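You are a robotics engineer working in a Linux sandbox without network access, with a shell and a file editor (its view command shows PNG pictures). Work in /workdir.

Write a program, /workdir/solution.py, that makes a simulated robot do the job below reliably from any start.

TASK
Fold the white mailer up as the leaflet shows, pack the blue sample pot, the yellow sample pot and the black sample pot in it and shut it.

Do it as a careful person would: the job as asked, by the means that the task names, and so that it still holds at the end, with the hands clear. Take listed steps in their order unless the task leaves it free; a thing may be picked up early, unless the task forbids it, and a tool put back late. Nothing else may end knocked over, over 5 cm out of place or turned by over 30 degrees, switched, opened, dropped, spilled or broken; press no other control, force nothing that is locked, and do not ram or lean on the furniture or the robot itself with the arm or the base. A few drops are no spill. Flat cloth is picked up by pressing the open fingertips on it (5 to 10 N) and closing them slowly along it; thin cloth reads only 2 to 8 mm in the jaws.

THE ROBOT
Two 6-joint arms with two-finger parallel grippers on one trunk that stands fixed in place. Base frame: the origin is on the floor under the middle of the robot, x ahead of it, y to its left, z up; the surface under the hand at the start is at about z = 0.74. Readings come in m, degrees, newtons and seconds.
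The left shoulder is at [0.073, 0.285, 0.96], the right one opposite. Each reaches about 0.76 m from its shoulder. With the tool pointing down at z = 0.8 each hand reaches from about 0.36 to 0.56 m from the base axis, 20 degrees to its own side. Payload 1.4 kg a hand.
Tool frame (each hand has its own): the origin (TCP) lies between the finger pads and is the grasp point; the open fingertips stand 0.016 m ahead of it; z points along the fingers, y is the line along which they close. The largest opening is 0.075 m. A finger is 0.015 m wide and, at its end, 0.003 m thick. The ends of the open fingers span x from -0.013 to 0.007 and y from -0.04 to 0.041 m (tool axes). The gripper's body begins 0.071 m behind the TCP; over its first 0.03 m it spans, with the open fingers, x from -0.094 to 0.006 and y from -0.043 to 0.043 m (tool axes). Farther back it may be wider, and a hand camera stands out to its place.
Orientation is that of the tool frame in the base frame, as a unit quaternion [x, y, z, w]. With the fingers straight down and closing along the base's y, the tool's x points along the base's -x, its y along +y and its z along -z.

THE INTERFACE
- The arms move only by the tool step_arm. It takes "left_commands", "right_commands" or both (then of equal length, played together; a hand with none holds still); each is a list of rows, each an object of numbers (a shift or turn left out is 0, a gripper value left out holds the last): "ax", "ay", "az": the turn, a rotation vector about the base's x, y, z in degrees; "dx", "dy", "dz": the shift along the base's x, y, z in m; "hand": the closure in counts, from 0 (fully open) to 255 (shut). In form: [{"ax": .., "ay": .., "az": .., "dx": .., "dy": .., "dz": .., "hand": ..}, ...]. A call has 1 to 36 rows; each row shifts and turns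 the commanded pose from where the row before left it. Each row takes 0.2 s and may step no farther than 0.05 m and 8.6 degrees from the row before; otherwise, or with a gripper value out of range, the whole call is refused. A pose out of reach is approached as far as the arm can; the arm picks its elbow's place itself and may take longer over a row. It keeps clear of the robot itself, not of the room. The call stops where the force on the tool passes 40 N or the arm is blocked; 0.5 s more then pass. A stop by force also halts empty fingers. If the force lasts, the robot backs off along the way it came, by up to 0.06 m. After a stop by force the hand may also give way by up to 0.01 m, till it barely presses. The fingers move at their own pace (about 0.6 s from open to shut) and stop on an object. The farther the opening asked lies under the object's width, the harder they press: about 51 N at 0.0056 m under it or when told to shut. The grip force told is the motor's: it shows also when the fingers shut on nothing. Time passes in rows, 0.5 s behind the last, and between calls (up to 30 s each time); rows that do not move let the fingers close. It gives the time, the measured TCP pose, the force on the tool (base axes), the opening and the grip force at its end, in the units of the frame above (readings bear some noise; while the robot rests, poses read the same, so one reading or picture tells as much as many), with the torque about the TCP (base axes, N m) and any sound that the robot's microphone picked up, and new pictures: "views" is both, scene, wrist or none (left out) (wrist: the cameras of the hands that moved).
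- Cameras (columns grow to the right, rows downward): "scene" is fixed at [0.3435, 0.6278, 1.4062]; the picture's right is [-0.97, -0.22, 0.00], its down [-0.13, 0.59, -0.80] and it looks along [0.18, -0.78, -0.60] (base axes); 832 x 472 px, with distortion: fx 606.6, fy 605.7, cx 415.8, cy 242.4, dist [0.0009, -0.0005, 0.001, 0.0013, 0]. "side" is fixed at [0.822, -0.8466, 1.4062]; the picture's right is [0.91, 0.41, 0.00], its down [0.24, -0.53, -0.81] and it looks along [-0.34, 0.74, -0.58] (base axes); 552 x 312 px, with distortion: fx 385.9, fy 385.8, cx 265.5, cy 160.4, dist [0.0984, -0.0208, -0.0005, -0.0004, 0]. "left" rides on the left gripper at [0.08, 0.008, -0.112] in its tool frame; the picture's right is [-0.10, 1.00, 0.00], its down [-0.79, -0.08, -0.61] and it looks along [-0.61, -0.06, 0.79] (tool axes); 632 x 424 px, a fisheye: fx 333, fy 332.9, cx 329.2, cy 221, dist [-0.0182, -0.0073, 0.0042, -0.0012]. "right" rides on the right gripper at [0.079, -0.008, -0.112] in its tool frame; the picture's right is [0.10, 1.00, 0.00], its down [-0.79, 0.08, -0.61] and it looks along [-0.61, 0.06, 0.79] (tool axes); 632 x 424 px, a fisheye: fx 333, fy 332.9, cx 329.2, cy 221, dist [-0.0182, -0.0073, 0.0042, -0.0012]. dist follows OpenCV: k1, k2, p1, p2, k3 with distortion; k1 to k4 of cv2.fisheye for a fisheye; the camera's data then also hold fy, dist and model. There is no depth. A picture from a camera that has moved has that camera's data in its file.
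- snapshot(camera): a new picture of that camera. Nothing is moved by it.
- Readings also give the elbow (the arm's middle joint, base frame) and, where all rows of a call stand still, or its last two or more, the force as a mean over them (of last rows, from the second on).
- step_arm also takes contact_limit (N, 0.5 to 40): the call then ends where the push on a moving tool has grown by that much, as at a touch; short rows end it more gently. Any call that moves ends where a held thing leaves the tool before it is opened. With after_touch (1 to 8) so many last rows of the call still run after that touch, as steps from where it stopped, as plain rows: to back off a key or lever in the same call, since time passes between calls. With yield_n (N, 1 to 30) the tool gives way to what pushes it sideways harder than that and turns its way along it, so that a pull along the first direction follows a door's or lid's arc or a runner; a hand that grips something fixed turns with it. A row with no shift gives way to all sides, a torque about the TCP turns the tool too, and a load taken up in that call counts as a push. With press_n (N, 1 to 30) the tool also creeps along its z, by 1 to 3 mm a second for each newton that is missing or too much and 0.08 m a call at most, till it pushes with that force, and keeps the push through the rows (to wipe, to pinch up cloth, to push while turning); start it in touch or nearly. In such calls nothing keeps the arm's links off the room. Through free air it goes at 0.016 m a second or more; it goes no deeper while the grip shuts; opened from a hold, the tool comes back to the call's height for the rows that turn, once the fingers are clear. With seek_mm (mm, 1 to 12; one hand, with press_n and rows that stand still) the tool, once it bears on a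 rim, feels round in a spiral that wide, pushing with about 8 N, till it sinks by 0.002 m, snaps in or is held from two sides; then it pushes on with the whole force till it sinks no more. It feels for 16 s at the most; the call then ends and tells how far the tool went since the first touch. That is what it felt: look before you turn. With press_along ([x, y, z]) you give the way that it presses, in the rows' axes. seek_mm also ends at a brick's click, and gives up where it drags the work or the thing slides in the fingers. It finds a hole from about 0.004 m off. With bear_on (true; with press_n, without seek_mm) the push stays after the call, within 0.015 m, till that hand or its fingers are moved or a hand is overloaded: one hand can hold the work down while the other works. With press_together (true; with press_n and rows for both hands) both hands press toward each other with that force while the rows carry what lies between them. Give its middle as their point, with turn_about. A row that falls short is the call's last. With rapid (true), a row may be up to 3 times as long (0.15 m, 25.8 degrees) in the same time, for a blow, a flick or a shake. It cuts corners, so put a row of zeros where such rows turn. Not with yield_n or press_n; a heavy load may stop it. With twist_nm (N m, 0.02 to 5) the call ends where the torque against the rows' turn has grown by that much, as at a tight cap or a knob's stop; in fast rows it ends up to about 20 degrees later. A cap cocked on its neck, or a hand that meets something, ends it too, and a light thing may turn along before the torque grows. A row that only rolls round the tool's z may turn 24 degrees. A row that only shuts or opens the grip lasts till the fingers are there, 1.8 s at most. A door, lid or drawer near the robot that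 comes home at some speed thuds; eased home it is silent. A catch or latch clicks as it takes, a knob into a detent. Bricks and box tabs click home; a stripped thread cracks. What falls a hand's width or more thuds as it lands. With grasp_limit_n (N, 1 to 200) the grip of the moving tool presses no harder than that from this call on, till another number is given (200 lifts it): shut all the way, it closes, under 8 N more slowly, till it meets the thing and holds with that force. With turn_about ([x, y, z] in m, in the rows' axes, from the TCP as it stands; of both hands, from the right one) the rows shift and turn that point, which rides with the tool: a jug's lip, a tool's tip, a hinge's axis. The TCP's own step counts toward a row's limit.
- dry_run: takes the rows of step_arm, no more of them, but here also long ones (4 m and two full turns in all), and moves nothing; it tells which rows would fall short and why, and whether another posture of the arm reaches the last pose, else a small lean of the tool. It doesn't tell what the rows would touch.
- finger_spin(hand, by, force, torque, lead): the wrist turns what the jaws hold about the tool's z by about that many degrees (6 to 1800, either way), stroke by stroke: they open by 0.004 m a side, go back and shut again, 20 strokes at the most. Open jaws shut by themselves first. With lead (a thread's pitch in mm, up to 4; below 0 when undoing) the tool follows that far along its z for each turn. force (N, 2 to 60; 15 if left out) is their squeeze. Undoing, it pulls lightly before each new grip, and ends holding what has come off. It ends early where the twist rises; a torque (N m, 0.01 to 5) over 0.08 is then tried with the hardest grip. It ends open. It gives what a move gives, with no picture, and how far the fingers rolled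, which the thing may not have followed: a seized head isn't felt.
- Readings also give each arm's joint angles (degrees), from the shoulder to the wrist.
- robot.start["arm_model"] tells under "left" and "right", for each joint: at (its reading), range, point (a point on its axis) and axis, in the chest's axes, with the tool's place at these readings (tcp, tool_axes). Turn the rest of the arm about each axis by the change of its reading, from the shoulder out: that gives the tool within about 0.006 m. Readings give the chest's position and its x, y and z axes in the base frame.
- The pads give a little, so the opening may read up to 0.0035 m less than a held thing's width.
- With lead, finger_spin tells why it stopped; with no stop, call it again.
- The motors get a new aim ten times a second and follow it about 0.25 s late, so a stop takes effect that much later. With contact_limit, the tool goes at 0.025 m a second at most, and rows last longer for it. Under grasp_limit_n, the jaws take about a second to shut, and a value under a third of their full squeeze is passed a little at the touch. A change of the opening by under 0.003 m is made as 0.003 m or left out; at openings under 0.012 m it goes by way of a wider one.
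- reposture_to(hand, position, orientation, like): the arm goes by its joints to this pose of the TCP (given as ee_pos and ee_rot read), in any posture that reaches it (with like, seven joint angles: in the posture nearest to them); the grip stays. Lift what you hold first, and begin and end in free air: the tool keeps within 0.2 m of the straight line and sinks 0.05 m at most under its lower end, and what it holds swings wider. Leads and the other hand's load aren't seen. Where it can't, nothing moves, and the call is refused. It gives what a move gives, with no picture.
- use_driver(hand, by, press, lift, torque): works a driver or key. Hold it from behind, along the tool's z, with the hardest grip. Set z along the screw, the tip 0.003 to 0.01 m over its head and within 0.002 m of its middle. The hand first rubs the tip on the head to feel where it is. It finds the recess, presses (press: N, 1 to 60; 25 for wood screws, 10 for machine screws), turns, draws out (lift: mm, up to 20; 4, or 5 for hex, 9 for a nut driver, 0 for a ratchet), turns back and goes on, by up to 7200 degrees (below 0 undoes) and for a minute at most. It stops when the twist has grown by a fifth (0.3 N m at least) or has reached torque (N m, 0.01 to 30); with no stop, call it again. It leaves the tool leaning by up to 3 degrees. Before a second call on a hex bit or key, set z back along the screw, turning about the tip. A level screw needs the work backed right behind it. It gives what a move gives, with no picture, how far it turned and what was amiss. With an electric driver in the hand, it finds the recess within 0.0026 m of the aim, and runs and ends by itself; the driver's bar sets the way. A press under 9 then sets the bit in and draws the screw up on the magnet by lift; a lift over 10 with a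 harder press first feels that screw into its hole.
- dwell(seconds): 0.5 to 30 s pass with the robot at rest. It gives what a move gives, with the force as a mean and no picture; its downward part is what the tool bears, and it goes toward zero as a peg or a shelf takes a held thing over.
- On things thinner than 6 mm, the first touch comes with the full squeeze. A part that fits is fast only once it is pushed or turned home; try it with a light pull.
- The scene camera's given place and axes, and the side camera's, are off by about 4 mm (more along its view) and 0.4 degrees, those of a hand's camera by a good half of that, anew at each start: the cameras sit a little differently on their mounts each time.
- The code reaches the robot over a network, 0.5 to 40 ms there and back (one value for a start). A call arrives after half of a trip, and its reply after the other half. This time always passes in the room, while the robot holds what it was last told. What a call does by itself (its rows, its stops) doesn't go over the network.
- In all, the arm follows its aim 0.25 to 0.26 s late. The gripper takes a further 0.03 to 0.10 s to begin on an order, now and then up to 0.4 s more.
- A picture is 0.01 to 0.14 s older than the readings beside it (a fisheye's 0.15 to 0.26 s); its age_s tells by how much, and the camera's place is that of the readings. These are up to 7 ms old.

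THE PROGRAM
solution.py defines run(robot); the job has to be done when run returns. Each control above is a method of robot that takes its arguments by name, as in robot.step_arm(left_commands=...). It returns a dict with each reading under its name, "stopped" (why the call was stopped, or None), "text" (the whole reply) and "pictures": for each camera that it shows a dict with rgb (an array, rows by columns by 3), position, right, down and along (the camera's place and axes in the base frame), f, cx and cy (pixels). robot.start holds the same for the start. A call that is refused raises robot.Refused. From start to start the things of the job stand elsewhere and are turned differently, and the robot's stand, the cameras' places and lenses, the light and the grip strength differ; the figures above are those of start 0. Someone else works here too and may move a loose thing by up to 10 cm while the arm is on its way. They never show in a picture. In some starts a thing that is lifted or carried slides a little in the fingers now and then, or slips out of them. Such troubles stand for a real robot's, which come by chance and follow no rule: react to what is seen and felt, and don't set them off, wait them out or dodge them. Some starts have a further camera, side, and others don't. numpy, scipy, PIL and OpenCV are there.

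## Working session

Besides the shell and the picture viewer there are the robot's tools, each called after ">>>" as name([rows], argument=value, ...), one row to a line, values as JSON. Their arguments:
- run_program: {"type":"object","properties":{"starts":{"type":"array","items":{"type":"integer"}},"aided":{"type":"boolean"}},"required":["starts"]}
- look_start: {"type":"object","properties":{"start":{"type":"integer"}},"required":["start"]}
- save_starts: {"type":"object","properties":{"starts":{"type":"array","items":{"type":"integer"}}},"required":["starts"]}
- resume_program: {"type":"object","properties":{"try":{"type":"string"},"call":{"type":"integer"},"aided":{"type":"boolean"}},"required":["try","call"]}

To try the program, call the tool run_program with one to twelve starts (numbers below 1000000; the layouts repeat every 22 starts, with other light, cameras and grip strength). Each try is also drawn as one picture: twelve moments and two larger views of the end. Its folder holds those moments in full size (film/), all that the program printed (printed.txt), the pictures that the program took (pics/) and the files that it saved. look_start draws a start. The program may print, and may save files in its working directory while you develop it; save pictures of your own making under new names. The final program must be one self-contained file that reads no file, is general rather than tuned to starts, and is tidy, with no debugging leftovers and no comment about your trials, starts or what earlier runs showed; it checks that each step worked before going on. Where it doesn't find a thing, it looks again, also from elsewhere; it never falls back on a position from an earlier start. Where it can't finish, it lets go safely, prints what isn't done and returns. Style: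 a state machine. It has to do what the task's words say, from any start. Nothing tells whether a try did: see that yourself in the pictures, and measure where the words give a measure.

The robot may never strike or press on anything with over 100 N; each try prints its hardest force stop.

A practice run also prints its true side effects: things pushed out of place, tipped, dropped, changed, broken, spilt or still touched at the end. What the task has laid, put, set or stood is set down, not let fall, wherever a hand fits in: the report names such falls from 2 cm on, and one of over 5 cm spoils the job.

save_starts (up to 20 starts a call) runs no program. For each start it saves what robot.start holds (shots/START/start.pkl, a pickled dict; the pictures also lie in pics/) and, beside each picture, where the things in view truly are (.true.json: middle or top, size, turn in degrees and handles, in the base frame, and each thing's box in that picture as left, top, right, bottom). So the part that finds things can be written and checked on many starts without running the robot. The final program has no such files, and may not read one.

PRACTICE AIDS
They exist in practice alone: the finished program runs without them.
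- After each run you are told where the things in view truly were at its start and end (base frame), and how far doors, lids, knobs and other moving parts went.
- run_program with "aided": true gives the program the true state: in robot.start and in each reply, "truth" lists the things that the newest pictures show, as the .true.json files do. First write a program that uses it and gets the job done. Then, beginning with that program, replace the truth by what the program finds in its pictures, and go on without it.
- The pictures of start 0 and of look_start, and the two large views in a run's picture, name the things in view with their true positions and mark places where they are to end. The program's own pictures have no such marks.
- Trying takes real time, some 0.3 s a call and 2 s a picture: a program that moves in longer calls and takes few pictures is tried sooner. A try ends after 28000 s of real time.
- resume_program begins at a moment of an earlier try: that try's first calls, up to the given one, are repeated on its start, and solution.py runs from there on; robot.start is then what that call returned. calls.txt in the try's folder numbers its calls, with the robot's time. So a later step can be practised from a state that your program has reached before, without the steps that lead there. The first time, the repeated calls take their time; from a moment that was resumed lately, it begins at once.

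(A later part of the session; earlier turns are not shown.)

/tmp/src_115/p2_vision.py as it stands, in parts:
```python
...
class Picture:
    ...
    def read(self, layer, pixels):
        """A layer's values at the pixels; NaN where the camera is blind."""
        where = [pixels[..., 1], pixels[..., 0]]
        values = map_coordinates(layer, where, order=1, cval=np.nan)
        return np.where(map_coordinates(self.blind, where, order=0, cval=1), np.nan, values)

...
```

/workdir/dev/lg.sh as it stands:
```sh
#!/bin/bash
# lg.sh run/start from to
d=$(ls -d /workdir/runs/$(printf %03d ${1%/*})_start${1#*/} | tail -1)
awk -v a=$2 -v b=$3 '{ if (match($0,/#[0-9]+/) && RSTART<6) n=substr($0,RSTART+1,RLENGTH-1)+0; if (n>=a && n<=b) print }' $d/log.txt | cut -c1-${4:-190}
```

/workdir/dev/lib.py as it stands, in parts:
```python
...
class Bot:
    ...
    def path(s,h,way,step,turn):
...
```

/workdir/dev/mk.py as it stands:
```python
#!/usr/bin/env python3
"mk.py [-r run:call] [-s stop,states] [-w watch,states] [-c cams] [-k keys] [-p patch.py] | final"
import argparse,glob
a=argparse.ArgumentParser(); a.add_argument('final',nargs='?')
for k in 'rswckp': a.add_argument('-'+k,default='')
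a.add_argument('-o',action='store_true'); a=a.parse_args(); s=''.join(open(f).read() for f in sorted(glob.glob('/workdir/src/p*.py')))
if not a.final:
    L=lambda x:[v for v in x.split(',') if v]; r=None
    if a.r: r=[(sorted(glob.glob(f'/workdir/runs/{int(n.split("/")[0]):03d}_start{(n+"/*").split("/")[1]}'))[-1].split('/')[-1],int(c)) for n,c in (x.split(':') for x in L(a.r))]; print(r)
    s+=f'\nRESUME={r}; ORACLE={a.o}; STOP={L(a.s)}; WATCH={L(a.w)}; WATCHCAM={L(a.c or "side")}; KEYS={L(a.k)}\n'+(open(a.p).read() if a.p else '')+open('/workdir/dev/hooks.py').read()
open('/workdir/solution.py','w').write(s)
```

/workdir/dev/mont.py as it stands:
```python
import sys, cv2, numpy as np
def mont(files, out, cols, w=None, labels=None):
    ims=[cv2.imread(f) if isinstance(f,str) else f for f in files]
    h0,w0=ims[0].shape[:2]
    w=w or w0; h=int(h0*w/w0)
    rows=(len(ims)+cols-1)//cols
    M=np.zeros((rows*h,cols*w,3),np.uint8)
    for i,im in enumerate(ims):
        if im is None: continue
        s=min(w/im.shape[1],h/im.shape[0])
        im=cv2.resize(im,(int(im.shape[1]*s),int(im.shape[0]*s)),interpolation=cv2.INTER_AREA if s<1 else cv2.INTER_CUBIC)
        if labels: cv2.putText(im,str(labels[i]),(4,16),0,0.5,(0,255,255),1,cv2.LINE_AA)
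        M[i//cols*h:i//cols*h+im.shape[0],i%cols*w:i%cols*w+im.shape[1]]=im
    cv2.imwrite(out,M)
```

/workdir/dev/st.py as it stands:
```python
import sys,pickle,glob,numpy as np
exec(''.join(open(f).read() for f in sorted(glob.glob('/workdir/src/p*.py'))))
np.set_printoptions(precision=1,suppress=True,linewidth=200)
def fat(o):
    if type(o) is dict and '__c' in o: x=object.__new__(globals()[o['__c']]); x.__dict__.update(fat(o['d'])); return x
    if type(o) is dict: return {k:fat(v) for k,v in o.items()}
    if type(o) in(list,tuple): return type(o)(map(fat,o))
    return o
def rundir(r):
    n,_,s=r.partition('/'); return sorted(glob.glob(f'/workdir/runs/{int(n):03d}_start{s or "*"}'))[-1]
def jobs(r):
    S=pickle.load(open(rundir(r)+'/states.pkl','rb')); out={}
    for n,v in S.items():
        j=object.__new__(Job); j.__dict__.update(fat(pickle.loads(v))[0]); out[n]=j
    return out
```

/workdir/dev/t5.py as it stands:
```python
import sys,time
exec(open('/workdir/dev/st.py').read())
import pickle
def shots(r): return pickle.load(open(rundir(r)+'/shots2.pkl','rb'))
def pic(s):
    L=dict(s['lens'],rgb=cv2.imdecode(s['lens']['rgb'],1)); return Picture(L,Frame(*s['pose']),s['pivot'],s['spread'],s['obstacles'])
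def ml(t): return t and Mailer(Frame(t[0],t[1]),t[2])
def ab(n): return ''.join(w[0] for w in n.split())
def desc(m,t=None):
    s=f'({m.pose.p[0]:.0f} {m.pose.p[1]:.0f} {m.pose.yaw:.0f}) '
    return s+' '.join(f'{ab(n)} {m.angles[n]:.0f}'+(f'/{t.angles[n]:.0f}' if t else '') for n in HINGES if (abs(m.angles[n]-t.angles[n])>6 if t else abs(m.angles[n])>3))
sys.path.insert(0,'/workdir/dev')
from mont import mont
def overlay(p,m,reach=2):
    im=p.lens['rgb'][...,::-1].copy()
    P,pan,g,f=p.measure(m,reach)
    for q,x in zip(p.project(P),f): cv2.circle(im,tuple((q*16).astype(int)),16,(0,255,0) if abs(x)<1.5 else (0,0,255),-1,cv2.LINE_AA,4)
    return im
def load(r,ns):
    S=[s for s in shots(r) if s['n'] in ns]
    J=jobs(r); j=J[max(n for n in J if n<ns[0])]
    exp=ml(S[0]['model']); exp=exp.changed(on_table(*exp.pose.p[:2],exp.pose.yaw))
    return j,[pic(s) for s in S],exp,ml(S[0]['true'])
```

```bash
cd /workdir; cat > dev/t32.py <<'E'
# last hand views of the open tray, per run
exec(open('/workdir/dev/t5.py').read())
import re
ims=[]
for r in sys.argv[1:]:
    n=[int(m[1]) for l in open(rundir(r)+'/log.txt') for m in [re.match(r'#(\d+) t=.*== take_lid',l)] if m][0]
    S=[s for s in shots(r) if s['n']>n][:2]
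    ims.append(np.hstack([cv2.resize(pic(s).lens['rgb'][...,::-1],None,fx=.75,fy=.75) for s in S]))
cv2.imwrite('dev/m1.png',np.vstack(ims))
E
python3 dev/t32.py 115/113 115/117 114/101; dev/lg.sh 115/110 136 142 200;  dev/lg.sh 115/111 110 116 220; dev/lg.sh 115/118 125 131 220; dev/lg.sh 115/115 81 92 200
```

```text
  #136 look (415 -92 96) moved(1 -1 0) sup 0.90 err[0.6 0.1 0.2] fw 1/0
   #137 r(-91 36 13) o(-90 0 2.3) e(0 1 2) F(-0 6 2) w75.0
   #138 r(-92 37 -5) o(-90 -0 1.5) e(20 -16 35) F(3 1 20) w74.6
   #139 r(-93 37 -5) o(-90 -0 1.8) e(18 -16 36) F(1 1 20) w65.8
   #140 r(-90 38 6) o(-90 3 -13.7) e(5 -17 34) F(-3 1 19) w65.3
   #141 r(-91 38 24) o(-89 9 -36.8) e(-18 -12 54) F(1 -1 -0) w58.6 ! stopped in row 5 (right hand): the force on the tool passed its limit 
raise_front_wall: stopped in row 5 (right hand): the force on the tool passed its limit at 40 N (the readings are from after the stop); the commanded pose is now the measured one
   #142 l(180 83 242) o(-156 28 0.1) e(0 -0 -2) F(0 1 -4) w74.9
   #110 l(-29 169 190) o(-79 28 0.2) e(2 1 -0) F(-1 -0 -1) w75.0 r(-130 -111 192) o(40 28 -0.1) e(-0 -1 2) F(-1 0 -2) w74.6
  #112 look (458 132 20) moved(0 0 0) sup 0.92 err[-0.4 -0.1 -0. ] 
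   #113 l(97 56 16) o(-35 15 -0.1) e(3 1 2) F(0 1 2) w0.0 r(-91 -113 16) o(-4 15 0.5) e(1 2 3) F(-1 -0 1) w0.0
   #114 l(94 57 1) o(-35 15 0.0) e(13 -6 16) F(1 0 5) w0.0 r(-93 -114 2) o(-4 14 0.4) e(13 6 16) F(-3 -1 6) w0.0
   #115 l(-92 -47 2) o(-34 16 2.3) e(61 27 11) F(1 -4 0) w0.0 r(-73 -263 2) o(-4 14 4.5) e(-6 49 17) F(5 -0 -2) w0.0 ! stopped in row 10 (right hand): the force on the tool passed its limit
turn_blank: stopped in row 10 (right hand): the force on the tool passed its limit at 40 N (the readings are from after the stop); the commanded pose is now the measured one
   #116 l(-107 -37 56) o(-34 15 2.5) e(1 3 -4) F(1 -2 -1) w26.0
   #125 l(111 -145 189) o(123 28 0.3) e(1 -1 -1) F(1 0 -0) w74.5 r(92 153 191) o(-118 28 -0.4) e(-5 1 0) F(1 1 -0) w75.0
  #127 look (534 143 178) moved(-0 1 -0) sup 0.93 err[ 0.1 -0.6  0. ] 
   #128 l(192 -104 18) o(167 10 -0.3) e(-3 1 4) F(-1 -0 1) w0.0 r(93 114 20) o(-162 15 0.3) e(-0 -0 5) F(-2 -2 2) w0.0
   #129 l(195 -105 2) o(167 9 -0.2) e(-8 1 5) F(-0 1 4) w0.0 r(94 116 4) o(-162 15 -0.2) e(-9 -8 20) F(0 1 5) w0.0
   #130 l(199 -107 3) o(168 8 -1.4) e(104 -57 14) F(1 0 0) w0.0 r(125 129 4) o(-163 18 1.1) e(-99 -26 13) F(1 1 1) w0.0 ! stopped in row 4 (right hand): the force on the tool passed its limit 
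turn_blank: stopped in row 4 (right hand): the force on the tool passed its limit at 40 N (the readings are from after the stop); the commanded pose is now the measured one
   #131 l(199 -106 57) o(168 9 -0.9) e(-7 1 -5) F(-3 2 -2) w26.0
   #82 r(-24 313 10) o(-175 15 0.1) e(-1 2 3) F(-1 -0 0) w74.9
   #83 r(-23 313 8) o(-175 15 -0.1) e(-1 1 2) F(-0 -1 2) w41.5
   #84 r(-36 386 57) o(177 16 -0.3) e(28 -161 2) F(2 -0 -1) w12.5 ! stopped in row 5 (right hand): the held thing left the tool; the comma
   #85 r(-67 541 59) o(159 18 0.4) e(-1 -2 5) F(9 -3 0) w0.0 l(-9 -199 190) o(176 28 -0.0) e(0 0 0) F(0 -0 0) w74.9
clear_pots: the pot slipped out
   #86 l(19 -199 241) o(176 28 -0.0) e(-1 1 -2) F(1 1 -2) w74.9
   #87 l(18 -199 240) o(176 28 0.0) e(-0 1 -0) F(3 -0 -2) w74.9
   #88 l(65 -244 161) o(171 15 0.2) e(0 -2 1) F(-0 1 3) w74.9
  #89 anchor left 
   #90 r(-50 536 116) o(159 19 0.4) e(-1 0 -1) F(-7 2 1) w25.9
   #91 r(-51 535 126) o(159 19 0.2) e(-1 -1 2) F(1 0 -1) w25.9
   #92 r(181 466 157) o(171 14 -0.2) e(1 -2 -3) F(-5 2 1) w74.6
```

View /workdir/dev/m1.png

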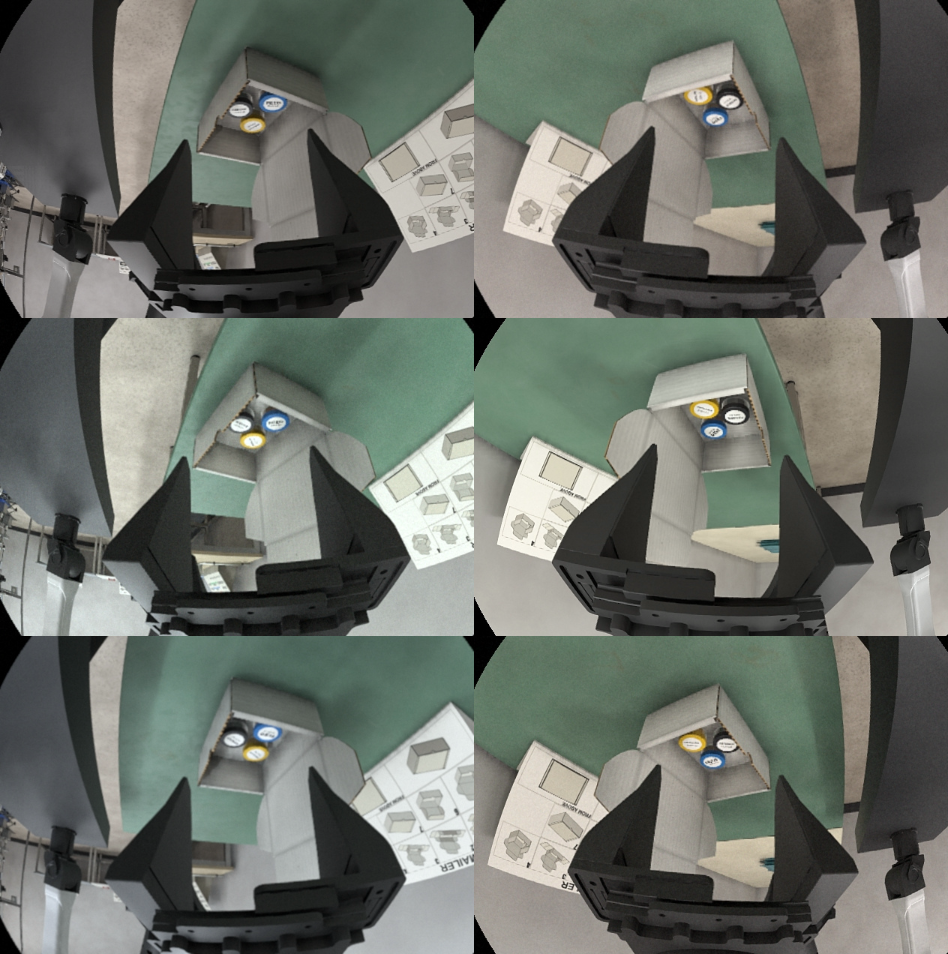

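```bash
cd /workdir; grep -H '! stopped in row' runs/1{00,02,03,05,14,15}_start*/log.txt | grep 'limit' | sed 's/runs.//; s/.log.txt: *//; s/_start/\//; s/the force on.*//' | cut -c1-230; grep -h ': stopped in row' runs/1{00,02,03,05,14,15}_start*/log.txt | grep -v '^ ' | sed 's/: stopped in row [0-9]*//' | cut -c1-70 | sort | uniq -c; sed -n 140,312p src/p3_robot.py
```

```text
100/54#130 l(-14 246 1) o(0 10 -3.8) e(-24 -20 15) F(1 -1 -0) w0.0 r(-2 -21 5) o(30 18 -2.0) e(67 -5 14) F(-1 0 0) w0.0 ! stopped in row 10 (left hand): 
100/57#173 r(-81 37 15) o(-90 10 -35.1) e(-11 -6 43) F(1 -0 0) w26.0 ! stopped in row 5 (right hand): 
100/57#185 r(-84 37 3) o(-91 -2 2.2) e(30 -14 35) F(0 -1 -0) w71.8 ! stopped in row 1 (right hand): 
102/67#313 r(-20 -85 3) o(-1 16 0.4) e(33 23 36) F(-3 -3 2) w9.0 g23 ! stopped in row 13 (right hand): 
102/84#328 l(-23 84 3) o(1 18 0.0) e(31 -24 32) F(0 -1 0) w9.2 g8 ! stopped in row 12 (left hand): 
103/78#293 l(87 115 10) o(-0 2 14.4) e(23 -3 59) F(1 -0 -0) w54.1 ! stopped in row 6 (left hand): 
103/79#182 r(-88 37 3) o(-90 -2 1.0) e(24 -14 35) F(-0 3 2) w65.9 ! stopped in row 1 (right hand): 
103/82#121 r(-96 36 22) o(-89 7 -32.0) e(-22 -10 52) F(-3 2 1) w58.7 ! stopped in row 5 (right hand): 
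103/83#242 r(-90 34 14) o(-90 3 -14.1) e(4 -19 42) F(0 -0 1) w59.6 ! stopped in row 6 (right hand): 
103/86#151 l(204 -106 -0) o(177 8 -0.5) e(92 -39 13) F(0 1 1) w0.0 r(122 126 5) o(-155 19 0.3) e(-93 -26 11) F(-1 0 -0) w0.0 ! stopped in row 4 (right hand): 
103/86#165 l(261 -72 -1) o(180 5 -1.1) e(72 6 10) F(-3 -0 0) w0.0 r(106 168 4) o(-151 19 0.7) e(-94 -40 8) F(1 -0 -1) w9.9 ! stopped in row 6 (right hand): 
105/88#145 r(-87 35 3) o(-90 -1 1.5) e(22 -16 36) F(1 -1 1) w62.5 ! stopped in row 1 (right hand): 
105/89#139 l(-84 -35 4) o(-34 16 2.6) e(57 20 13) F(2 -4 -1) w0.0 r(-61 -264 1) o(-4 13 4.3) e(-5 28 15) F(1 0 -0) w0.0 ! stopped in row 10 (right hand): 
105/90#178 l(89 106 4) o(-18 18 0.6) e(96 45 4) F(2 -1 -2) w0.0 r(56 -136 3) o(12 12 3.7) e(-44 35 16) F(-0 0 2) w0.0 ! stopped in row 8 (left hand): 
105/91#346 l(-19 84 6) o(1 17 0.6) e(38 -20 38) F(-4 4 2) w10.9 g6 ! stopped in row 13 (left hand): 
105/92#174 l(-87 -38 2) o(90 -2 -1.5) e(27 13 34) F(-1 -2 2) w62.4 ! stopped in row 1 (left hand): 
105/95#241 l(82 120 10) o(-1 1 14.3) e(19 23 63) F(3 -1 -1) w53.5 ! stopped in row 2 (left hand): 
105/96#384 r(-23 -87 6) o(-0 19 -0.2) e(33 20 35) F(0 0 -0) w9.4 g8 ! stopped in row 12 (right hand): 
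115/110#141 r(-91 38 24) o(-89 9 -36.8) e(-18 -12 54) F(1 -1 -0) w58.6 ! stopped in row 5 (right hand): 
115/111#115 l(-92 -47 2) o(-34 16 2.3) e(61 27 11) F(1 -4 0) w0.0 r(-73 -263 2) o(-4 14 4.5) e(-6 49 17) F(5 -0 -2) w0.0 ! stopped in row 10 (right hand): 
115/118#130 l(199 -107 3) o(168 8 -1.4) e(104 -57 14) F(1 0 0) w0.0 r(125 129 4) o(-163 18 1.1) e(-99 -26 13) F(1 1 1) w0.0 ! stopped in row 4 (right hand): 
      2 fold_back_ear (left hand): the force on the tool passed its limit at 4
      2 latch_side (left hand): the force on the tool passed its limit at 40 N
      2 latch_side (right hand): the force on the tool passed its limit at 40 
      1 raise_front_wall (left hand): the force on the tool passed its limit a
      7 raise_front_wall (right hand): the force on the tool passed its limit 
      2 turn_blank (left hand): the force on the tool passed its limit at 40 N
      5 turn_blank (right hand): the force on the tool passed its limit at 40 
    def loaded(self, target, q):
        """The pose to aim for so that the soft joints press with the waypoint's force."""
        if target.force is None:
            return target.pose
        jacobian = self.links(self.solve(target.pose, q)[0])[1]
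        wrench = np.r_[target.force, np.cross(target.pose.R @ target.lever, target.force)]
        return target.pose.nudged(jacobian @ (jacobian.T @ wrench / STIFFNESS))

    def learn(self, effects, correction, remaining):
        """Takes in a camera's measured correction, and the covariance that remains of it."""
        spread = effects @ self.covariance @ effects.T + self.NOISE
        gain = self.covariance @ effects.T @ np.linalg.inv(spread)
        self.errors = self.errors + gain @ correction
        self.covariance = self.covariance - gain @ (spread - remaining) @ gain.T


class Bot:
    """Moves the hands through true poses and takes pictures."""
    HAND_SHAPE = [((-8, 0, -8), 25), ((-30, 0, -45), 50), ((-42, 0, -100), 62),
                  ((-42, 0, -170), 55), ((30, 0, -116), 18), ((56, 0, -118), 18),
                  ((85, 0, -120), 22)]

    def __init__(self, robot):
        self.robot = robot
        self.state = robot.start
        self.arms = {hand: Arm(robot.start, hand) for hand in HANDS}
        self.commands = {hand: self.reading(hand) for hand in HANDS}
        self.adrift = set()  # hands whose commanded pose is unknown, as a row fell short
        self.clicks = 0

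    def reading(self, hand):
        return Frame(1000 * np.array(self.state[hand + '_ee_pos']),
                     Rotation.from_quat(self.state[hand + '_ee_rot']).as_matrix())

    def joints(self, hand):
        return np.radians(self.state[hand + '_joint angles'])[JOINTS]

    def width(self, hand):
        return 1000 * self.state[hand + '_gripper_width']

    def lag(self, hand):
        """How far each joint trails its command."""
        arm, q = self.arms[hand], self.joints(hand)
        lag = arm.solve(self.commands[hand], q)[0] - arm.solve(self.reading(hand), q)[0]
        return np.clip(lag, -0.012, 0.012)

    def pose(self, hand):
        return self.arms[hand].true(self.reading(hand), self.joints(hand), self.lag(hand))

    def aim(self, hand):
        arm, command = self.arms[hand], self.commands[hand]
        return arm.true(command, arm.solve(command, self.joints(hand))[0])

    def elbow(self, hand, target):
        """The elbow's bend at a pose; 0 out of reach, or with the camera too near the chest."""
        arm = self.arms[hand]
        command, q = arm.command_for(target.pose, self.joints(hand))
        q, slack = arm.solve(command, q)
        return np.degrees(q[2]) if slack > 6 and (command @ (89, 0, -121))[0] > 180 else 0

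    def rows(self, hand, ways, step, turn):
        """The rows that lead through the waypoints, by at most step and turn each."""
        arm, command, q = self.arms[hand], self.commands[hand], self.joints(hand)
        pose, rows = self.aim(hand), []
        for number, target in enumerate(ways):
            end = pose if target.pose is None else arm.loaded(target, q)
            for part in between(pose, end, target.step or step, turn):
                goal, q = arm.command_for(part, q)
                for command in between(command, arm.spared(goal, q), 49, 8.55):
                    rows.append(Row(command, target.jaws, number))
            pose = end
        return rows

    def send(self, rows, squeeze):
        arguments = {} if squeeze is None else {'grasp_limit_n': squeeze}
        for hand in rows:
            arguments[hand + '_commands'] = commands = []
            for row in rows[hand]:
                twist = self.commands[hand].twist_to(row.command)
                values = np.r_[twist[:3] / 1000, np.degrees(twist[3:])]
                commands.append(dict(zip(('dx', 'dy', 'dz', 'ax', 'ay', 'az'), values.tolist())))
                if row.jaws is not None:
                    commands[-1]['hand'] = int(255 * (1 - min(row.jaws, OPEN) / OPEN))
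                self.commands[hand] = row.command
        self.state = self.robot.step_arm(**arguments)
        heard = re.findall(r'^heard.*', self.state['text'], re.M)
        self.clicks += sum(line.count('click') for line in heard)

    def anchor(self, hand):
        """Sets a hand's commanded pose to where it is."""
        reading = self.reading(hand)
        try:
            self.state = self.robot.reposture_to(
                hand=hand, position=list(self.state[hand + '_ee_pos']),
                orientation=list(self.state[hand + '_ee_rot']),
                like=list(self.state[hand + '_joint angles']))
        except self.robot.Refused:
            return
        self.commands[hand] = reading
        self.adrift.discard(hand)

    def check_in(self, hands):
        """Anchors those hands in free air that rest far from their commanded poses."""
        for hand in hands:
            if np.linalg.norm(self.reading(hand).p - self.commands[hand].p) > 12:
                self.anchor(hand)

    def play(self, rows, squeeze):
        """Plays rows in step for the hands. Gives the row in which they were cut short, if any."""
        count = max(map(len, rows.values()))
        for path in rows.values():
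            path += path[-1:] * (count - len(path))
        for first in range(0, count, 36):
            self.send({hand: path[first:first + 36] for hand, path in rows.items()}, squeeze)
            text = self.state['text']
            if self.state['stopped']:
                self.commands = {hand: self.reading(hand) for hand in HANDS}
                self.adrift.clear()
                row = re.search(r'stopped in row (\d+)', text)
                return min(first + (int(row[1]) if row else 36), count) - 1
            short = dict(re.findall(r'(left|right) hand out of reach.*?row (\d+)', text))
            if short:
                row = first + min(map(int, short.values())) - 1
                self.commands |= {hand: path[row].command for hand, path in rows.items()}
                self.adrift |= short.keys()
                return row
        return None

    def both(self, ways, step=30, turn=7.5, squeeze=None):
        """Moves each hand through its waypoints, leaving out those that it can't reach."""
        for _ in range(6):
            for hand in self.adrift & ways.keys():
                self.anchor(hand)
            resting = {hand: [Way(self.aim(hand))] for hand in HANDS if hand not in ways}
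            rows = {hand: self.rows(hand, ways[hand], step, turn) for hand in ways}
            row, stopped = self.play(rows, squeeze), self.state['stopped']
            if row is None:
                return
            if stopped and 'left the tool' not in self.state['text']:
                raise Setback(stopped)
            # A flap that moves in the fingers ends the call too: go on from where it stopped.
            crowded = self.adrift & rows.keys() if 'other arm' in self.state['text'] else set()
            ways = {hand: remaining(ways[hand], path[row].way + (hand in self.adrift - crowded))
                    for hand, path in rows.items()} | (resting if stopped else {})
            for hand in crowded:
                rest = Way(self.aim(hand)), *ways[hand]
                ways[hand] = [leaning_out(target, hand) for target in rest]
            ways = {hand: rest for hand, rest in ways.items() if rest}
            if not ways:
                return
        raise Setback('the hands are kept from their way')

    def move(self, hand, *ways, **options):
        self.both({hand: ways}, **options)

    def grip(self, hand, squeeze):
        """Shuts the jaws with that force and gives the opening that is left."""
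        self.move(hand, jaws(0), squeeze=squeeze)
        return self.width(hand)

    def make_up(self, hand, target):
        """Aims past a waypoint by as much as friction has kept the hand from it."""
        for _ in range(2):
            miss = target.pose.p - self.pose(hand).p
            if np.linalg.norm(miss) > 4:
                self.move(hand, Way(Frame(miss) @ self.aim(hand)), PAUSE, step=6)

    def relax(self, hand):
        """Stops a hand pressing."""
        self.move(hand, Way(self.pose(hand)))

    def wait(self, seconds):
        self.state = self.robot.dwell(seconds=seconds)
```

```bash
cd /workdir; python3 - <<'E'
import sys; sys.path.insert(0,'dev'); from ed import Ed
with Ed('p4_job') as e:
    e.r("""for k in range(1, len(path))]
                       for hand in spots})""","""for k in range(1, len(path))]
                       for hand in spots}, step=16)""")
E
rm -rf /tmp/src_116; cp -r src /tmp/src_116; python3 dev/mk.py -w shut_lid -c scene -k l,tf,lW,rW; df -h /workdir | tail -1
```

```text
/dev/vda        252G   15G   67G  18% /
```

>>> run_program(starts=[120,121,122,123,124,125,126,127,128,129,130,131], aided=true)

```text
start 120: the program ran to its end; ended at 924 s after 501 calls; force stops 1, the hardest at 40 N; side effects: none; picture: runs/116_start120/film.png
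truly, at the start (base frame, m): white mailer middle [0.412, -0.077, 0.741], turned -106.0 degrees; blue sample pot middle [0.348, 0.216, 0.752], turned -41.0 degrees; white mailer inside top [0.416, -0.078, 0.743], turned -106.0 degrees; yellow sample pot middle [0.345, -0.417, 0.752], turned -160.0 degrees; black sample pot middle [0.464, -0.329, 0.752], turned -159.0 degrees; white mailer front wall middle [0.323, -0.051, 0.741], turned to 0.0 degrees (shut 90.0, open 0.0); white mailer left front ear middle [0.357, 0.062, 0.741], turned to -0.0 degrees (shut 90.0, open 0.0); white mailer right inner wall middle [0.357, -0.263, 0.741], turned to 0.0 degrees (shut 90.0, open 0.0); white mailer right wall top middle [0.367, -0.23, 0.741], turned to 0.0 degrees (shut 90.0, open 0.0); white mailer right front ear middle [0.291, -0.164, 0.741], turned to -0.0 degrees (shut 90.0, open 0.0); white mailer right outer wall middle [0.377, -0.197, 0.741], turned to 0.0 degrees (shut 90.0, open 0.0); white mailer left outer wall middle [0.447, 0.043, 0.741], turned to 0.0 degrees (shut 90.0, open 0.0); white mailer left wall top middle [0.457, 0.077, 0.741], turned to 0.0 degrees (shut 90.0, open 0.0); white mailer left inner wall middle [0.466, 0.109, 0.741], turned to 0.0 degrees (shut 90.0, open 0.0); white mailer right back ear middle [0.467, -0.215, 0.741], turned to 0.0 degrees (shut 90.0, open 0.0); white mailer back wall middle [0.501, -0.103, 0.741], turned to -0.0 degrees (shut 90.0, open 0.0)
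truly, at the end (base frame, m): white mailer middle [0.449, 0.054, 0.741], turned -81.0 degrees; blue sample pot middle [0.457, 0.085, 0.755], turned -14.0 degrees; white mailer inside top [0.453, 0.055, 0.743], turned -81.0 degrees; yellow sample pot middle [0.47, 0.029, 0.755], turned -129.0 degrees; black sample pot middle [0.422, 0.046, 0.755], turned -143.0 degrees; white mailer left wall top middle [0.435, 0.143, 0.805], turned to 81.1 degrees (shut 90.0, open 0.0); white mailer left front ear middle [0.401, 0.137, 0.772], turned to 89.5 degrees (shut 90.0, open 0.0); white mailer left outer wall middle [0.434, 0.146, 0.773], turned to 89.6 degrees (shut 90.0, open 0.0); white mailer left inner wall middle [0.435, 0.139, 0.775], turned to 98.2 degrees (shut 90.0, open 0.0); white mailer left lid wing middle [0.437, 0.13, 0.779], turned to 103.2 degrees (shut 90.0, open 0.0); white mailer left back ear middle [0.468, 0.148, 0.771], turned to 89.6 degrees (shut 90.0, open 0.0); white mailer lid middle [0.45, 0.054, 0.802], turned to 91.1 degrees (shut 90.0, open 0.0); white mailer front wall middle [0.388, 0.044, 0.773], turned to 89.2 degrees (shut 90.0, open 0.0); white mailer tuck flap middle [0.391, 0.045, 0.772], turned to 88.5 degrees (shut 90.0, open 0.0); white mailer right front ear middle [0.43, -0.04, 0.772], turned to 89.5 degrees (shut 90.0, open 0.0); white mailer right wall top middle [0.464, -0.035, 0.805], turned to 80.0 degrees (shut 90.0, open 0.0)
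truly, parts that move: white mailer front wall turns from 90 (shut) to 0 (open) degrees: 0 at the start, 0 to 147.7 on the way, 89.2 at the end; white mailer left front ear turns from 90 (shut) to 0 (open) degrees: -0 at the start, -27.2 to 150.9 on the way, 89.5 at the end; white mailer right inner wall turns from 90 (shut) to 0 (open) degrees: 0 at the start, -0.1 to 110.4 on the way, 99.3 at the end; white mailer right wall top turns from 90 (shut) to 0 (open) degrees: 0 at the start, -0.1 to 98.1 on the way, 80 at the end; white mailer right front ear turns from 90 (shut) to 0 (open) degrees: -0 at the start, -27.2 to 149.2 on the way, 89.5 at the end; white mailer right outer wall turns from 90 (shut) to 0 (open) degrees: 0 at the start, -0.2 to 90.4 on the way, 89.6 at the end; white mailer left outer wall turns from 90 (shut) to 0 (open) degrees: 0 at the start, 0 to 90.4 on the way, 89.6 at the end; white mailer left wall top turns from 90 (shut) to 0 (open) degrees: 0 at the start, -0.1 to 98.1 on the way, 81.1 at the end
DONE #501 t=924 real=1330 end

start 121: the program ran to its end; ended at 872 s after 477 calls; force stops 0; side effects: none; picture: runs/116_start121/film.png
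truly, at the start (base frame, m): white mailer middle [0.419, -0.021, 0.741], turned 11.0 degrees; blue sample pot middle [0.412, 0.362, 0.752], turned -56.0 degrees; white mailer inside top [0.418, -0.017, 0.743], turned 11.0 degrees; yellow sample pot middle [0.439, -0.28, 0.752], turned 80.0 degrees; black sample pot middle [0.346, -0.315, 0.752], turned -11.0 degrees; white mailer left back ear middle [0.286, 0.046, 0.741], turned to 0.0 degrees (shut 90.0, open 0.0); white mailer left front ear middle [0.322, -0.134, 0.741], turned to -0.0 degrees (shut 90.0, open 0.0); white mailer left lid wing middle [0.279, 0.14, 0.741], turned to 0.0 degrees (shut 90.0, open 0.0); white mailer left outer wall middle [0.296, -0.045, 0.741], turned to 0.0 degrees (shut 90.0, open 0.0); white mailer left wall top middle [0.262, -0.052, 0.741], turned to 0.0 degrees (shut 90.0, open 0.0); white mailer left inner wall middle [0.229, -0.059, 0.741], turned to 0.0 degrees (shut 90.0, open 0.0); white mailer back wall middle [0.401, 0.07, 0.741], turned to -0.0 degrees (shut 90.0, open 0.0); white mailer front wall middle [0.437, -0.112, 0.741], turned to 0.0 degrees (shut 90.0, open 0.0); white mailer lid middle [0.383, 0.16, 0.741], turned to -0.0 degrees (shut 90.0, open 0.0); white mailer tuck flap middle [0.366, 0.246, 0.741], turned to -0.0 degrees (shut 90.0, open 0.0); white mailer right front ear middle [0.552, -0.088, 0.741], turned to -0.0 degrees (shut 90.0, open 0.0)
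truly, at the end (base frame, m): white mailer middle [0.448, 0.047, 0.741], turned -81.0 degrees; yellow sample pot middle [0.477, 0.026, 0.755], turned 79.0 degrees; black sample pot middle [0.423, 0.043, 0.755], turned 5.0 degrees; white mailer left wall top middle [0.434, 0.136, 0.805], turned to 79.8 degrees (shut 90.0, open 0.0); white mailer left front ear middle [0.4, 0.131, 0.772], turned to 89.6 degrees (shut 90.0, open 0.0); white mailer left outer wall middle [0.433, 0.139, 0.773], turned to 89.6 degrees (shut 90.0, open 0.0); white mailer left inner wall middle [0.434, 0.132, 0.775], turned to 99.5 degrees (shut 90.0, open 0.0); white mailer left lid wing middle [0.436, 0.123, 0.779], turned to 103.2 degrees (shut 90.0, open 0.0); white mailer left back ear middle [0.467, 0.141, 0.771], turned to 89.6 degrees (shut 90.0, open 0.0); white mailer lid middle [0.448, 0.047, 0.802], turned to 91.1 degrees (shut 90.0, open 0.0); white mailer front wall middle [0.386, 0.037, 0.773], turned to 89.3 degrees (shut 90.0, open 0.0); white mailer tuck flap middle [0.389, 0.038, 0.772], turned to 88.5 degrees (shut 90.0, open 0.0); white mailer right front ear middle [0.427, -0.048, 0.772], turned to 89.5 degrees (shut 90.0, open 0.0); white mailer right wall top middle [0.461, -0.042, 0.805], turned to 80.2 degrees (shut 90.0, open 0.0); white mailer right outer wall middle [0.462, -0.046, 0.773], turned to 89.6 degrees (shut 90.0, open 0.0); white mailer back wall middle [0.508, 0.056, 0.773], turned to 91.1 degrees (shut 90.0, open 0.0)
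truly, parts that move: white mailer left back ear turns from 90 (shut) to 0 (open) degrees: 0 at the start, 0 to 154.1 on the way, 89.6 at the end; white mailer left front ear turns from 90 (shut) to 0 (open) degrees: -0 at the start, -27.7 to 150.2 on the way, 89.6 at the end; white mailer left lid wing turns from 90 (shut) to 0 (open) degrees: 0 at the start, 0 to 172 on the way, 103.2 at the end; white mailer left outer wall turns from 90 (shut) to 0 (open) degrees: 0 at the start, 0 to 90.4 on the way, 89.6 at the end; white mailer left wall top turns from 90 (shut) to 0 (open) degrees: 0 at the start, 0 to 98.4 on the way, 79.8 at the end; white mailer left inner wall turns from 90 (shut) to 0 (open) degrees: 0 at the start, 0 to 110.1 on the way, 99.5 at the end; white mailer back wall turns from 90 (shut) to 0 (open) degrees: -0 at the start, -0.3 to 91.2 on the way, 91.1 at the end; white mailer front wall turns from 90 (shut) to 0 (open) degrees: 0 at the start, 0 to 148 on the way, 89.3 at the end
DONE #477 t=872 real=1321 end

start 122: the program ran to its end; ended at 884 s after 483 calls; force stops 0; side effects: none; picture: runs/116_start122/film.png
truly, at the start (base frame, m): white mailer middle [0.444, 0.037, 0.741], turned -73.0 degrees; blue sample pot middle [0.575, 0.356, 0.752], turned 16.0 degrees; white mailer inside top [0.447, 0.039, 0.743], turned -73.0 degrees; yellow sample pot middle [0.63, -0.19, 0.752], turned -87.0 degrees; black sample pot middle [0.718, -0.177, 0.752], turned 21.0 degrees; white mailer left front ear middle [0.322, 0.124, 0.741], turned to -0.0 degrees (shut 90.0, open 0.0); white mailer left outer wall middle [0.408, 0.157, 0.741], turned to 0.0 degrees (shut 90.0, open 0.0); white mailer left wall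 top middle [0.398, 0.191, 0.741], turned to 0.0 degrees (shut 90.0, open 0.0); white mailer left inner wall middle [0.388, 0.224, 0.741], turned to 0.0 degrees (shut 90.0, open 0.0); white mailer front wall middle [0.355, 0.011, 0.741], turned to 0.0 degrees (shut 90.0, open 0.0); white mailer left back ear middle [0.498, 0.176, 0.741], turned to 0.0 degrees (shut 90.0, open 0.0); white mailer back wall middle [0.533, 0.064, 0.741], turned to -0.0 degrees (shut 90.0, open 0.0); white mailer right front ear middle [0.389, -0.101, 0.741], turned to -0.0 degrees (shut 90.0, open 0.0); white mailer right outer wall middle [0.479, -0.082, 0.741], turned to 0.0 degrees (shut 90.0, open 0.0); white mailer left lid wing middle [0.591, 0.191, 0.741], turned to 0.0 degrees (shut 90.0, open 0.0); white mailer right wall top middle [0.489, -0.116, 0.741], turned to 0.0 degrees (shut 90.0, open 0.0)
truly, at the end (base frame, m): white mailer middle [0.447, 0.056, 0.741], turned -81.0 degrees; blue sample pot middle [0.459, 0.09, 0.755], turned 22.0 degrees; white mailer inside top [0.451, 0.056, 0.743], turned -81.0 degrees; yellow sample pot middle [0.469, 0.029, 0.755], turned -103.0 degrees; black sample pot middle [0.421, 0.05, 0.755], turned 20.0 degrees; white mailer left wall top middle [0.433, 0.145, 0.805], turned to 83.8 degrees (shut 90.0, open 0.0); white mailer left front ear middle [0.399, 0.139, 0.772], turned to 89.5 degrees (shut 90.0, open 0.0); white mailer left outer wall middle [0.432, 0.148, 0.773], turned to 89.6 degrees (shut 90.0, open 0.0); white mailer left inner wall middle [0.433, 0.141, 0.774], turned to 95.6 degrees (shut 90.0, open 0.0); white mailer left lid wing middle [0.435, 0.131, 0.779], turned to 103.2 degrees (shut 90.0, open 0.0); white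 mailer left back ear middle [0.466, 0.15, 0.771], turned to 89.6 degrees (shut 90.0, open 0.0); white mailer lid middle [0.447, 0.056, 0.802], turned to 91.0 degrees (shut 90.0, open 0.0); white mailer front wall middle [0.386, 0.046, 0.773], turned to 89.2 degrees (shut 90.0, open 0.0); white mailer tuck flap middle [0.389, 0.046, 0.772], turned to 88.6 degrees (shut 90.0, open 0.0); white mailer right front ear middle [0.428, -0.039, 0.772], turned to 89.5 degrees (shut 90.0, open 0.0); white mailer right wall top middle [0.462, -0.033, 0.805], turned to 80.0 degrees (shut 90.0, open 0.0)
truly, parts that move: white mailer left front ear turns from 90 (shut) to 0 (open) degrees: -0 at the start, -23.6 to 150 on the way, 89.5 at the end; white mailer left outer wall turns from 90 (shut) to 0 (open) degrees: 0 at the start, -2.1 to 90.4 on the way, 89.6 at the end; white mailer left wall top turns from 90 (shut) to 0 (open) degrees: 0 at the start, -0.1 to 98.1 on the way, 83.8 at the end; white mailer left inner wall turns from 90 (shut) to 0 (open) degrees: 0 at the start, 0 to 109.8 on the way, 95.6 at the end; white mailer front wall turns from 90 (shut) to 0 (open) degrees: 0 at the start, 0 to 146.5 on the way, 89.2 at the end; white mailer left back ear turns from 90 (shut) to 0 (open) degrees: 0 at the start, 0 to 153.6 on the way, 89.6 at the end; white mailer back wall turns from 90 (shut) to 0 (open) degrees: -0 at the start, -0.8 to 91.2 on the way, 91.2 at the end; white mailer right front ear turns from 90 (shut) to 0 (open) degrees: -0 at the start, -23.6 to 151.3 on the way, 89.5 at the end
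DONE #483 t=884 real=1287 end

start 123: the program ran to its end; ended at 889 s after 506 calls; force stops 0; side effects: none; picture: runs/116_start123/film.png
truly, at the start (base frame, m): white mailer middle [0.372, -0.089, 0.741], turned -84.0 degrees; blue sample pot middle [0.261, 0.186, 0.752], turned 117.0 degrees; white mailer inside top [0.376, -0.089, 0.743], turned -84.0 degrees; yellow sample pot middle [0.3, -0.402, 0.752], turned 123.0 degrees; black sample pot middle [0.395, -0.406, 0.752], turned 128.0 degrees; white mailer left front ear middle [0.268, 0.018, 0.741], turned to -0.0 degrees (shut 90.0, open 0.0); white mailer front wall middle [0.279, -0.099, 0.741], turned to 0.0 degrees (shut 90.0, open 0.0); white mailer right front ear middle [0.293, -0.216, 0.741], turned to -0.0 degrees (shut 90.0, open 0.0); white mailer left outer wall middle [0.358, 0.035, 0.741], turned to 0.0 degrees (shut 90.0, open 0.0); white mailer right inner wall middle [0.392, -0.282, 0.741], turned to 0.0 degrees (shut 90.0, open 0.0); white mailer right wall top middle [0.389, -0.248, 0.741], turned to 0.0 degrees (shut 90.0, open 0.0); white mailer left wall top middle [0.355, 0.07, 0.741], turned to 0.0 degrees (shut 90.0, open 0.0); white mailer right outer wall middle [0.385, -0.214, 0.741], turned to 0.0 degrees (shut 90.0, open 0.0); white mailer left inner wall middle [0.351, 0.104, 0.741], turned to 0.0 degrees (shut 90.0, open 0.0); white mailer left back ear middle [0.45, 0.037, 0.741], turned to 0.0 degrees (shut 90.0, open 0.0); white mailer back wall middle [0.464, -0.079, 0.741], turned to -0.0 degrees (shut 90.0, open 0.0)
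truly, at the end (base frame, m): white mailer middle [0.45, 0.064, 0.741], turned -80.0 degrees; blue sample pot middle [0.463, 0.097, 0.755], turned -172.0 degrees; white mailer inside top [0.454, 0.064, 0.743], turned -80.0 degrees; yellow sample pot middle [0.472, 0.04, 0.755], turned 145.0 degrees; black sample pot middle [0.426, 0.059, 0.755], turned 158.0 degrees; white mailer left wall top middle [0.434, 0.152, 0.805], turned to 82.4 degrees (shut 90.0, open 0.0); white mailer left front ear middle [0.401, 0.146, 0.772], turned to 89.5 degrees (shut 90.0, open 0.0); white mailer left outer wall middle [0.434, 0.156, 0.773], turned to 89.6 degrees (shut 90.0, open 0.0); white mailer left inner wall middle [0.435, 0.149, 0.774], turned to 96.9 degrees (shut 90.0, open 0.0); white mailer left lid wing middle [0.437, 0.139, 0.779], turned to 103.2 degrees (shut 90.0, open 0.0); white mailer left back ear middle [0.467, 0.158, 0.771], turned to 89.6 degrees (shut 90.0, open 0.0); white mailer lid middle [0.45, 0.064, 0.802], turned to 91.1 degrees (shut 90.0, open 0.0); white mailer front wall middle [0.389, 0.053, 0.773], turned to 89.3 degrees (shut 90.0, open 0.0); white mailer tuck flap middle [0.392, 0.053, 0.772], turned to 88.5 degrees (shut 90.0, open 0.0); white mailer right front ear middle [0.432, -0.031, 0.772], turned to 89.5 degrees (shut 90.0, open 0.0); white mailer right wall top middle [0.465, -0.025, 0.805], turned to 81.5 degrees (shut 90.0, open 0.0)
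truly, parts that move: white mailer left front ear turns from 90 (shut) to 0 (open) degrees: -0 at the start, -24.7 to 149.2 on the way, 89.5 at the end; white mailer front wall turns from 90 (shut) to 0 (open) degrees: 0 at the start, 0 to 147 on the way, 89.3 at the end; white mailer right front ear turns from 90 (shut) to 0 (open) degrees: -0 at the start, -24.7 to 150.1 on the way, 89.5 at the end; white mailer left outer wall turns from 90 (shut) to 0 (open) degrees: 0 at the start, -0.1 to 90.4 on the way, 89.6 at the end; white mailer right inner wall turns from 90 (shut) to 0 (open) degrees: 0 at the start, 0 to 110.6 on the way, 97.8 at the end; white mailer right wall top turns from 90 (shut) to 0 (open) degrees: 0 at the start, 0 to 96.9 on the way, 81.5 at the end; white mailer left wall top turns from 90 (shut) to 0 (open) degrees: 0 at the start, 0 to 98.3 on the way, 82.4 at the end; white mailer right outer wall turns from 90 (shut) to 0 (open) degrees: 0 at the start, 0 to 90.4 on the way, 89.6 at the end
DONE #506 t=889 real=1343 end

start 124: the program ran to its end; ended at 900 s after 493 calls; force stops 0; side effects: none; picture: runs/116_start124/film.png
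truly, at the start (base frame, m): white mailer middle [0.505, 0.151, 0.741], turned 147.0 degrees; blue sample pot middle [0.425, 0.482, 0.752], turned 77.0 degrees; white mailer inside top [0.503, 0.148, 0.743], turned 147.0 degrees; yellow sample pot middle [0.349, -0.338, 0.752], turned -98.0 degrees; black sample pot middle [0.583, -0.189, 0.752], turned 148.0 degrees; white mailer right inner wall middle [0.342, 0.257, 0.741], turned to 0.0 degrees (shut 90.0, open 0.0); white mailer right wall top middle [0.371, 0.238, 0.741], turned to 0.0 degrees (shut 90.0, open 0.0); white mailer right outer wall middle [0.4, 0.219, 0.741], turned to 0.0 degrees (shut 90.0, open 0.0); white mailer tuck flap middle [0.356, -0.077, 0.741], turned to -0.0 degrees (shut 90.0, open 0.0); white mailer right back ear middle [0.356, 0.138, 0.741], turned to 0.0 degrees (shut 90.0, open 0.0); white mailer right lid wing middle [0.315, 0.053, 0.741], turned to 0.0 degrees (shut 90.0, open 0.0); white mailer lid middle [0.404, -0.003, 0.741], turned to -0.0 degrees (shut 90.0, open 0.0); white mailer right front ear middle [0.456, 0.292, 0.741], turned to -0.0 degrees (shut 90.0, open 0.0); white mailer back wall middle [0.454, 0.073, 0.741], turned to -0.0 degrees (shut 90.0, open 0.0); white mailer left lid wing middle [0.492, -0.062, 0.741], turned to 0.0 degrees (shut 90.0, open 0.0); white mailer front wall middle [0.555, 0.229, 0.741], turned to 0.0 degrees (shut 90.0, open 0.0)
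truly, at the end (base frame, m): white mailer middle [0.453, 0.073, 0.741], turned -78.0 degrees; blue sample pot middle [0.459, 0.107, 0.755], turned 65.0 degrees; white mailer inside top [0.457, 0.074, 0.743], turned -78.0 degrees; yellow sample pot middle [0.476, 0.049, 0.755], turned -76.0 degrees; black sample pot middle [0.43, 0.069, 0.755], turned 151.0 degrees; white mailer left wall top middle [0.435, 0.162, 0.805], turned to 81.5 degrees (shut 90.0, open 0.0); white mailer left front ear middle [0.401, 0.154, 0.772], turned to 89.5 degrees (shut 90.0, open 0.0); white mailer left outer wall middle [0.434, 0.165, 0.773], turned to 89.6 degrees (shut 90.0, open 0.0); white mailer left inner wall middle [0.436, 0.158, 0.774], turned to 97.7 degrees (shut 90.0, open 0.0); white mailer left lid wing middle [0.438, 0.148, 0.779], turned to 103.2 degrees (shut 90.0, open 0.0); white mailer left back ear middle [0.468, 0.168, 0.771], turned to 89.6 degrees (shut 90.0, open 0.0); white mailer lid middle [0.454, 0.073, 0.802], turned to 91.1 degrees (shut 90.0, open 0.0); white mailer front wall middle [0.393, 0.061, 0.773], turned to 89.2 degrees (shut 90.0, open 0.0); white mailer tuck flap middle [0.396, 0.061, 0.772], turned to 88.5 degrees (shut 90.0, open 0.0); white mailer right front ear middle [0.438, -0.022, 0.772], turned to 89.5 degrees (shut 90.0, open 0.0); white mailer right wall top middle [0.472, -0.015, 0.805], turned to 80.2 degrees (shut 90.0, open 0.0)
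truly, parts that move: white mailer right inner wall turns from 90 (shut) to 0 (open) degrees: 0 at the start, 0 to 110.6 on the way, 99 at the end; white mailer right wall top turns from 90 (shut) to 0 (open) degrees: 0 at the start, 0 to 98.1 on the way, 80.2 at the end; white mailer right outer wall turns from 90 (shut) to 0 (open) degrees: 0 at the start, 0 to 90.4 on the way, 89.6 at the end; white mailer tuck flap turns from 90 (shut) to 0 (open) degrees: -0 at the start, -0 to 114.9 on the way, 88.5 at the end; white mailer right back ear turns from 90 (shut) to 0 (open) degrees: 0 at the start, 0 to 154.2 on the way, 89.6 at the end; white mailer right lid wing turns from 90 (shut) to 0 (open) degrees: 0 at the start, 0 to 172 on the way, 103.3 at the end; white mailer lid turns from 90 (shut) to 0 (open) degrees: -0 at the start, -1.3 to 91.1 on the way, 91.1 at the end; white mailer right front ear turns from 90 (shut) to 0 (open) degrees: -0 at the start, -27.8 to 150.5 on the way, 89.5 at the end
DONE #493 t=900 real=1312 end

start 125: the program ran to its end; ended at 838 s after 465 calls; force stops 0; side effects: none; picture: runs/116_start125/film.png
truly, at the start (base frame, m): white mailer middle [0.462, -0.026, 0.741], turned -42.0 degrees; blue sample pot middle [0.417, 0.255, 0.752], turned 78.0 degrees; white mailer inside top [0.465, -0.023, 0.743], turned -42.0 degrees; yellow sample pot middle [0.507, -0.317, 0.752], turned 128.0 degrees; black sample pot middle [0.338, -0.285, 0.752], turned -110.0 degrees; white mailer left wall top middle [0.344, 0.081, 0.741], turned to 0.0 degrees (shut 90.0, open 0.0); white mailer left inner wall middle [0.319, 0.104, 0.741], turned to 0.0 degrees (shut 90.0, open 0.0); white mailer left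 outer wall middle [0.37, 0.058, 0.741], turned to 0.0 degrees (shut 90.0, open 0.0); white mailer left front ear middle [0.314, -0.015, 0.741], turned to -0.0 degrees (shut 90.0, open 0.0); white mailer left back ear middle [0.437, 0.121, 0.741], turned to 0.0 degrees (shut 90.0, open 0.0); white mailer front wall middle [0.4, -0.095, 0.741], turned to 0.0 degrees (shut 90.0, open 0.0); white mailer right front ear middle [0.488, -0.173, 0.741], turned to -0.0 degrees (shut 90.0, open 0.0); white mailer back wall middle [0.525, 0.043, 0.741], turned to -0.0 degrees (shut 90.0, open 0.0); white mailer left lid wing middle [0.509, 0.182, 0.741], turned to 0.0 degrees (shut 90.0, open 0.0); white mailer right outer wall middle [0.555, -0.11, 0.741], turned to 0.0 degrees (shut 90.0, open 0.0); white mailer lid middle [0.587, 0.11, 0.741], turned to -0.0 degrees (shut 90.0, open 0.0)
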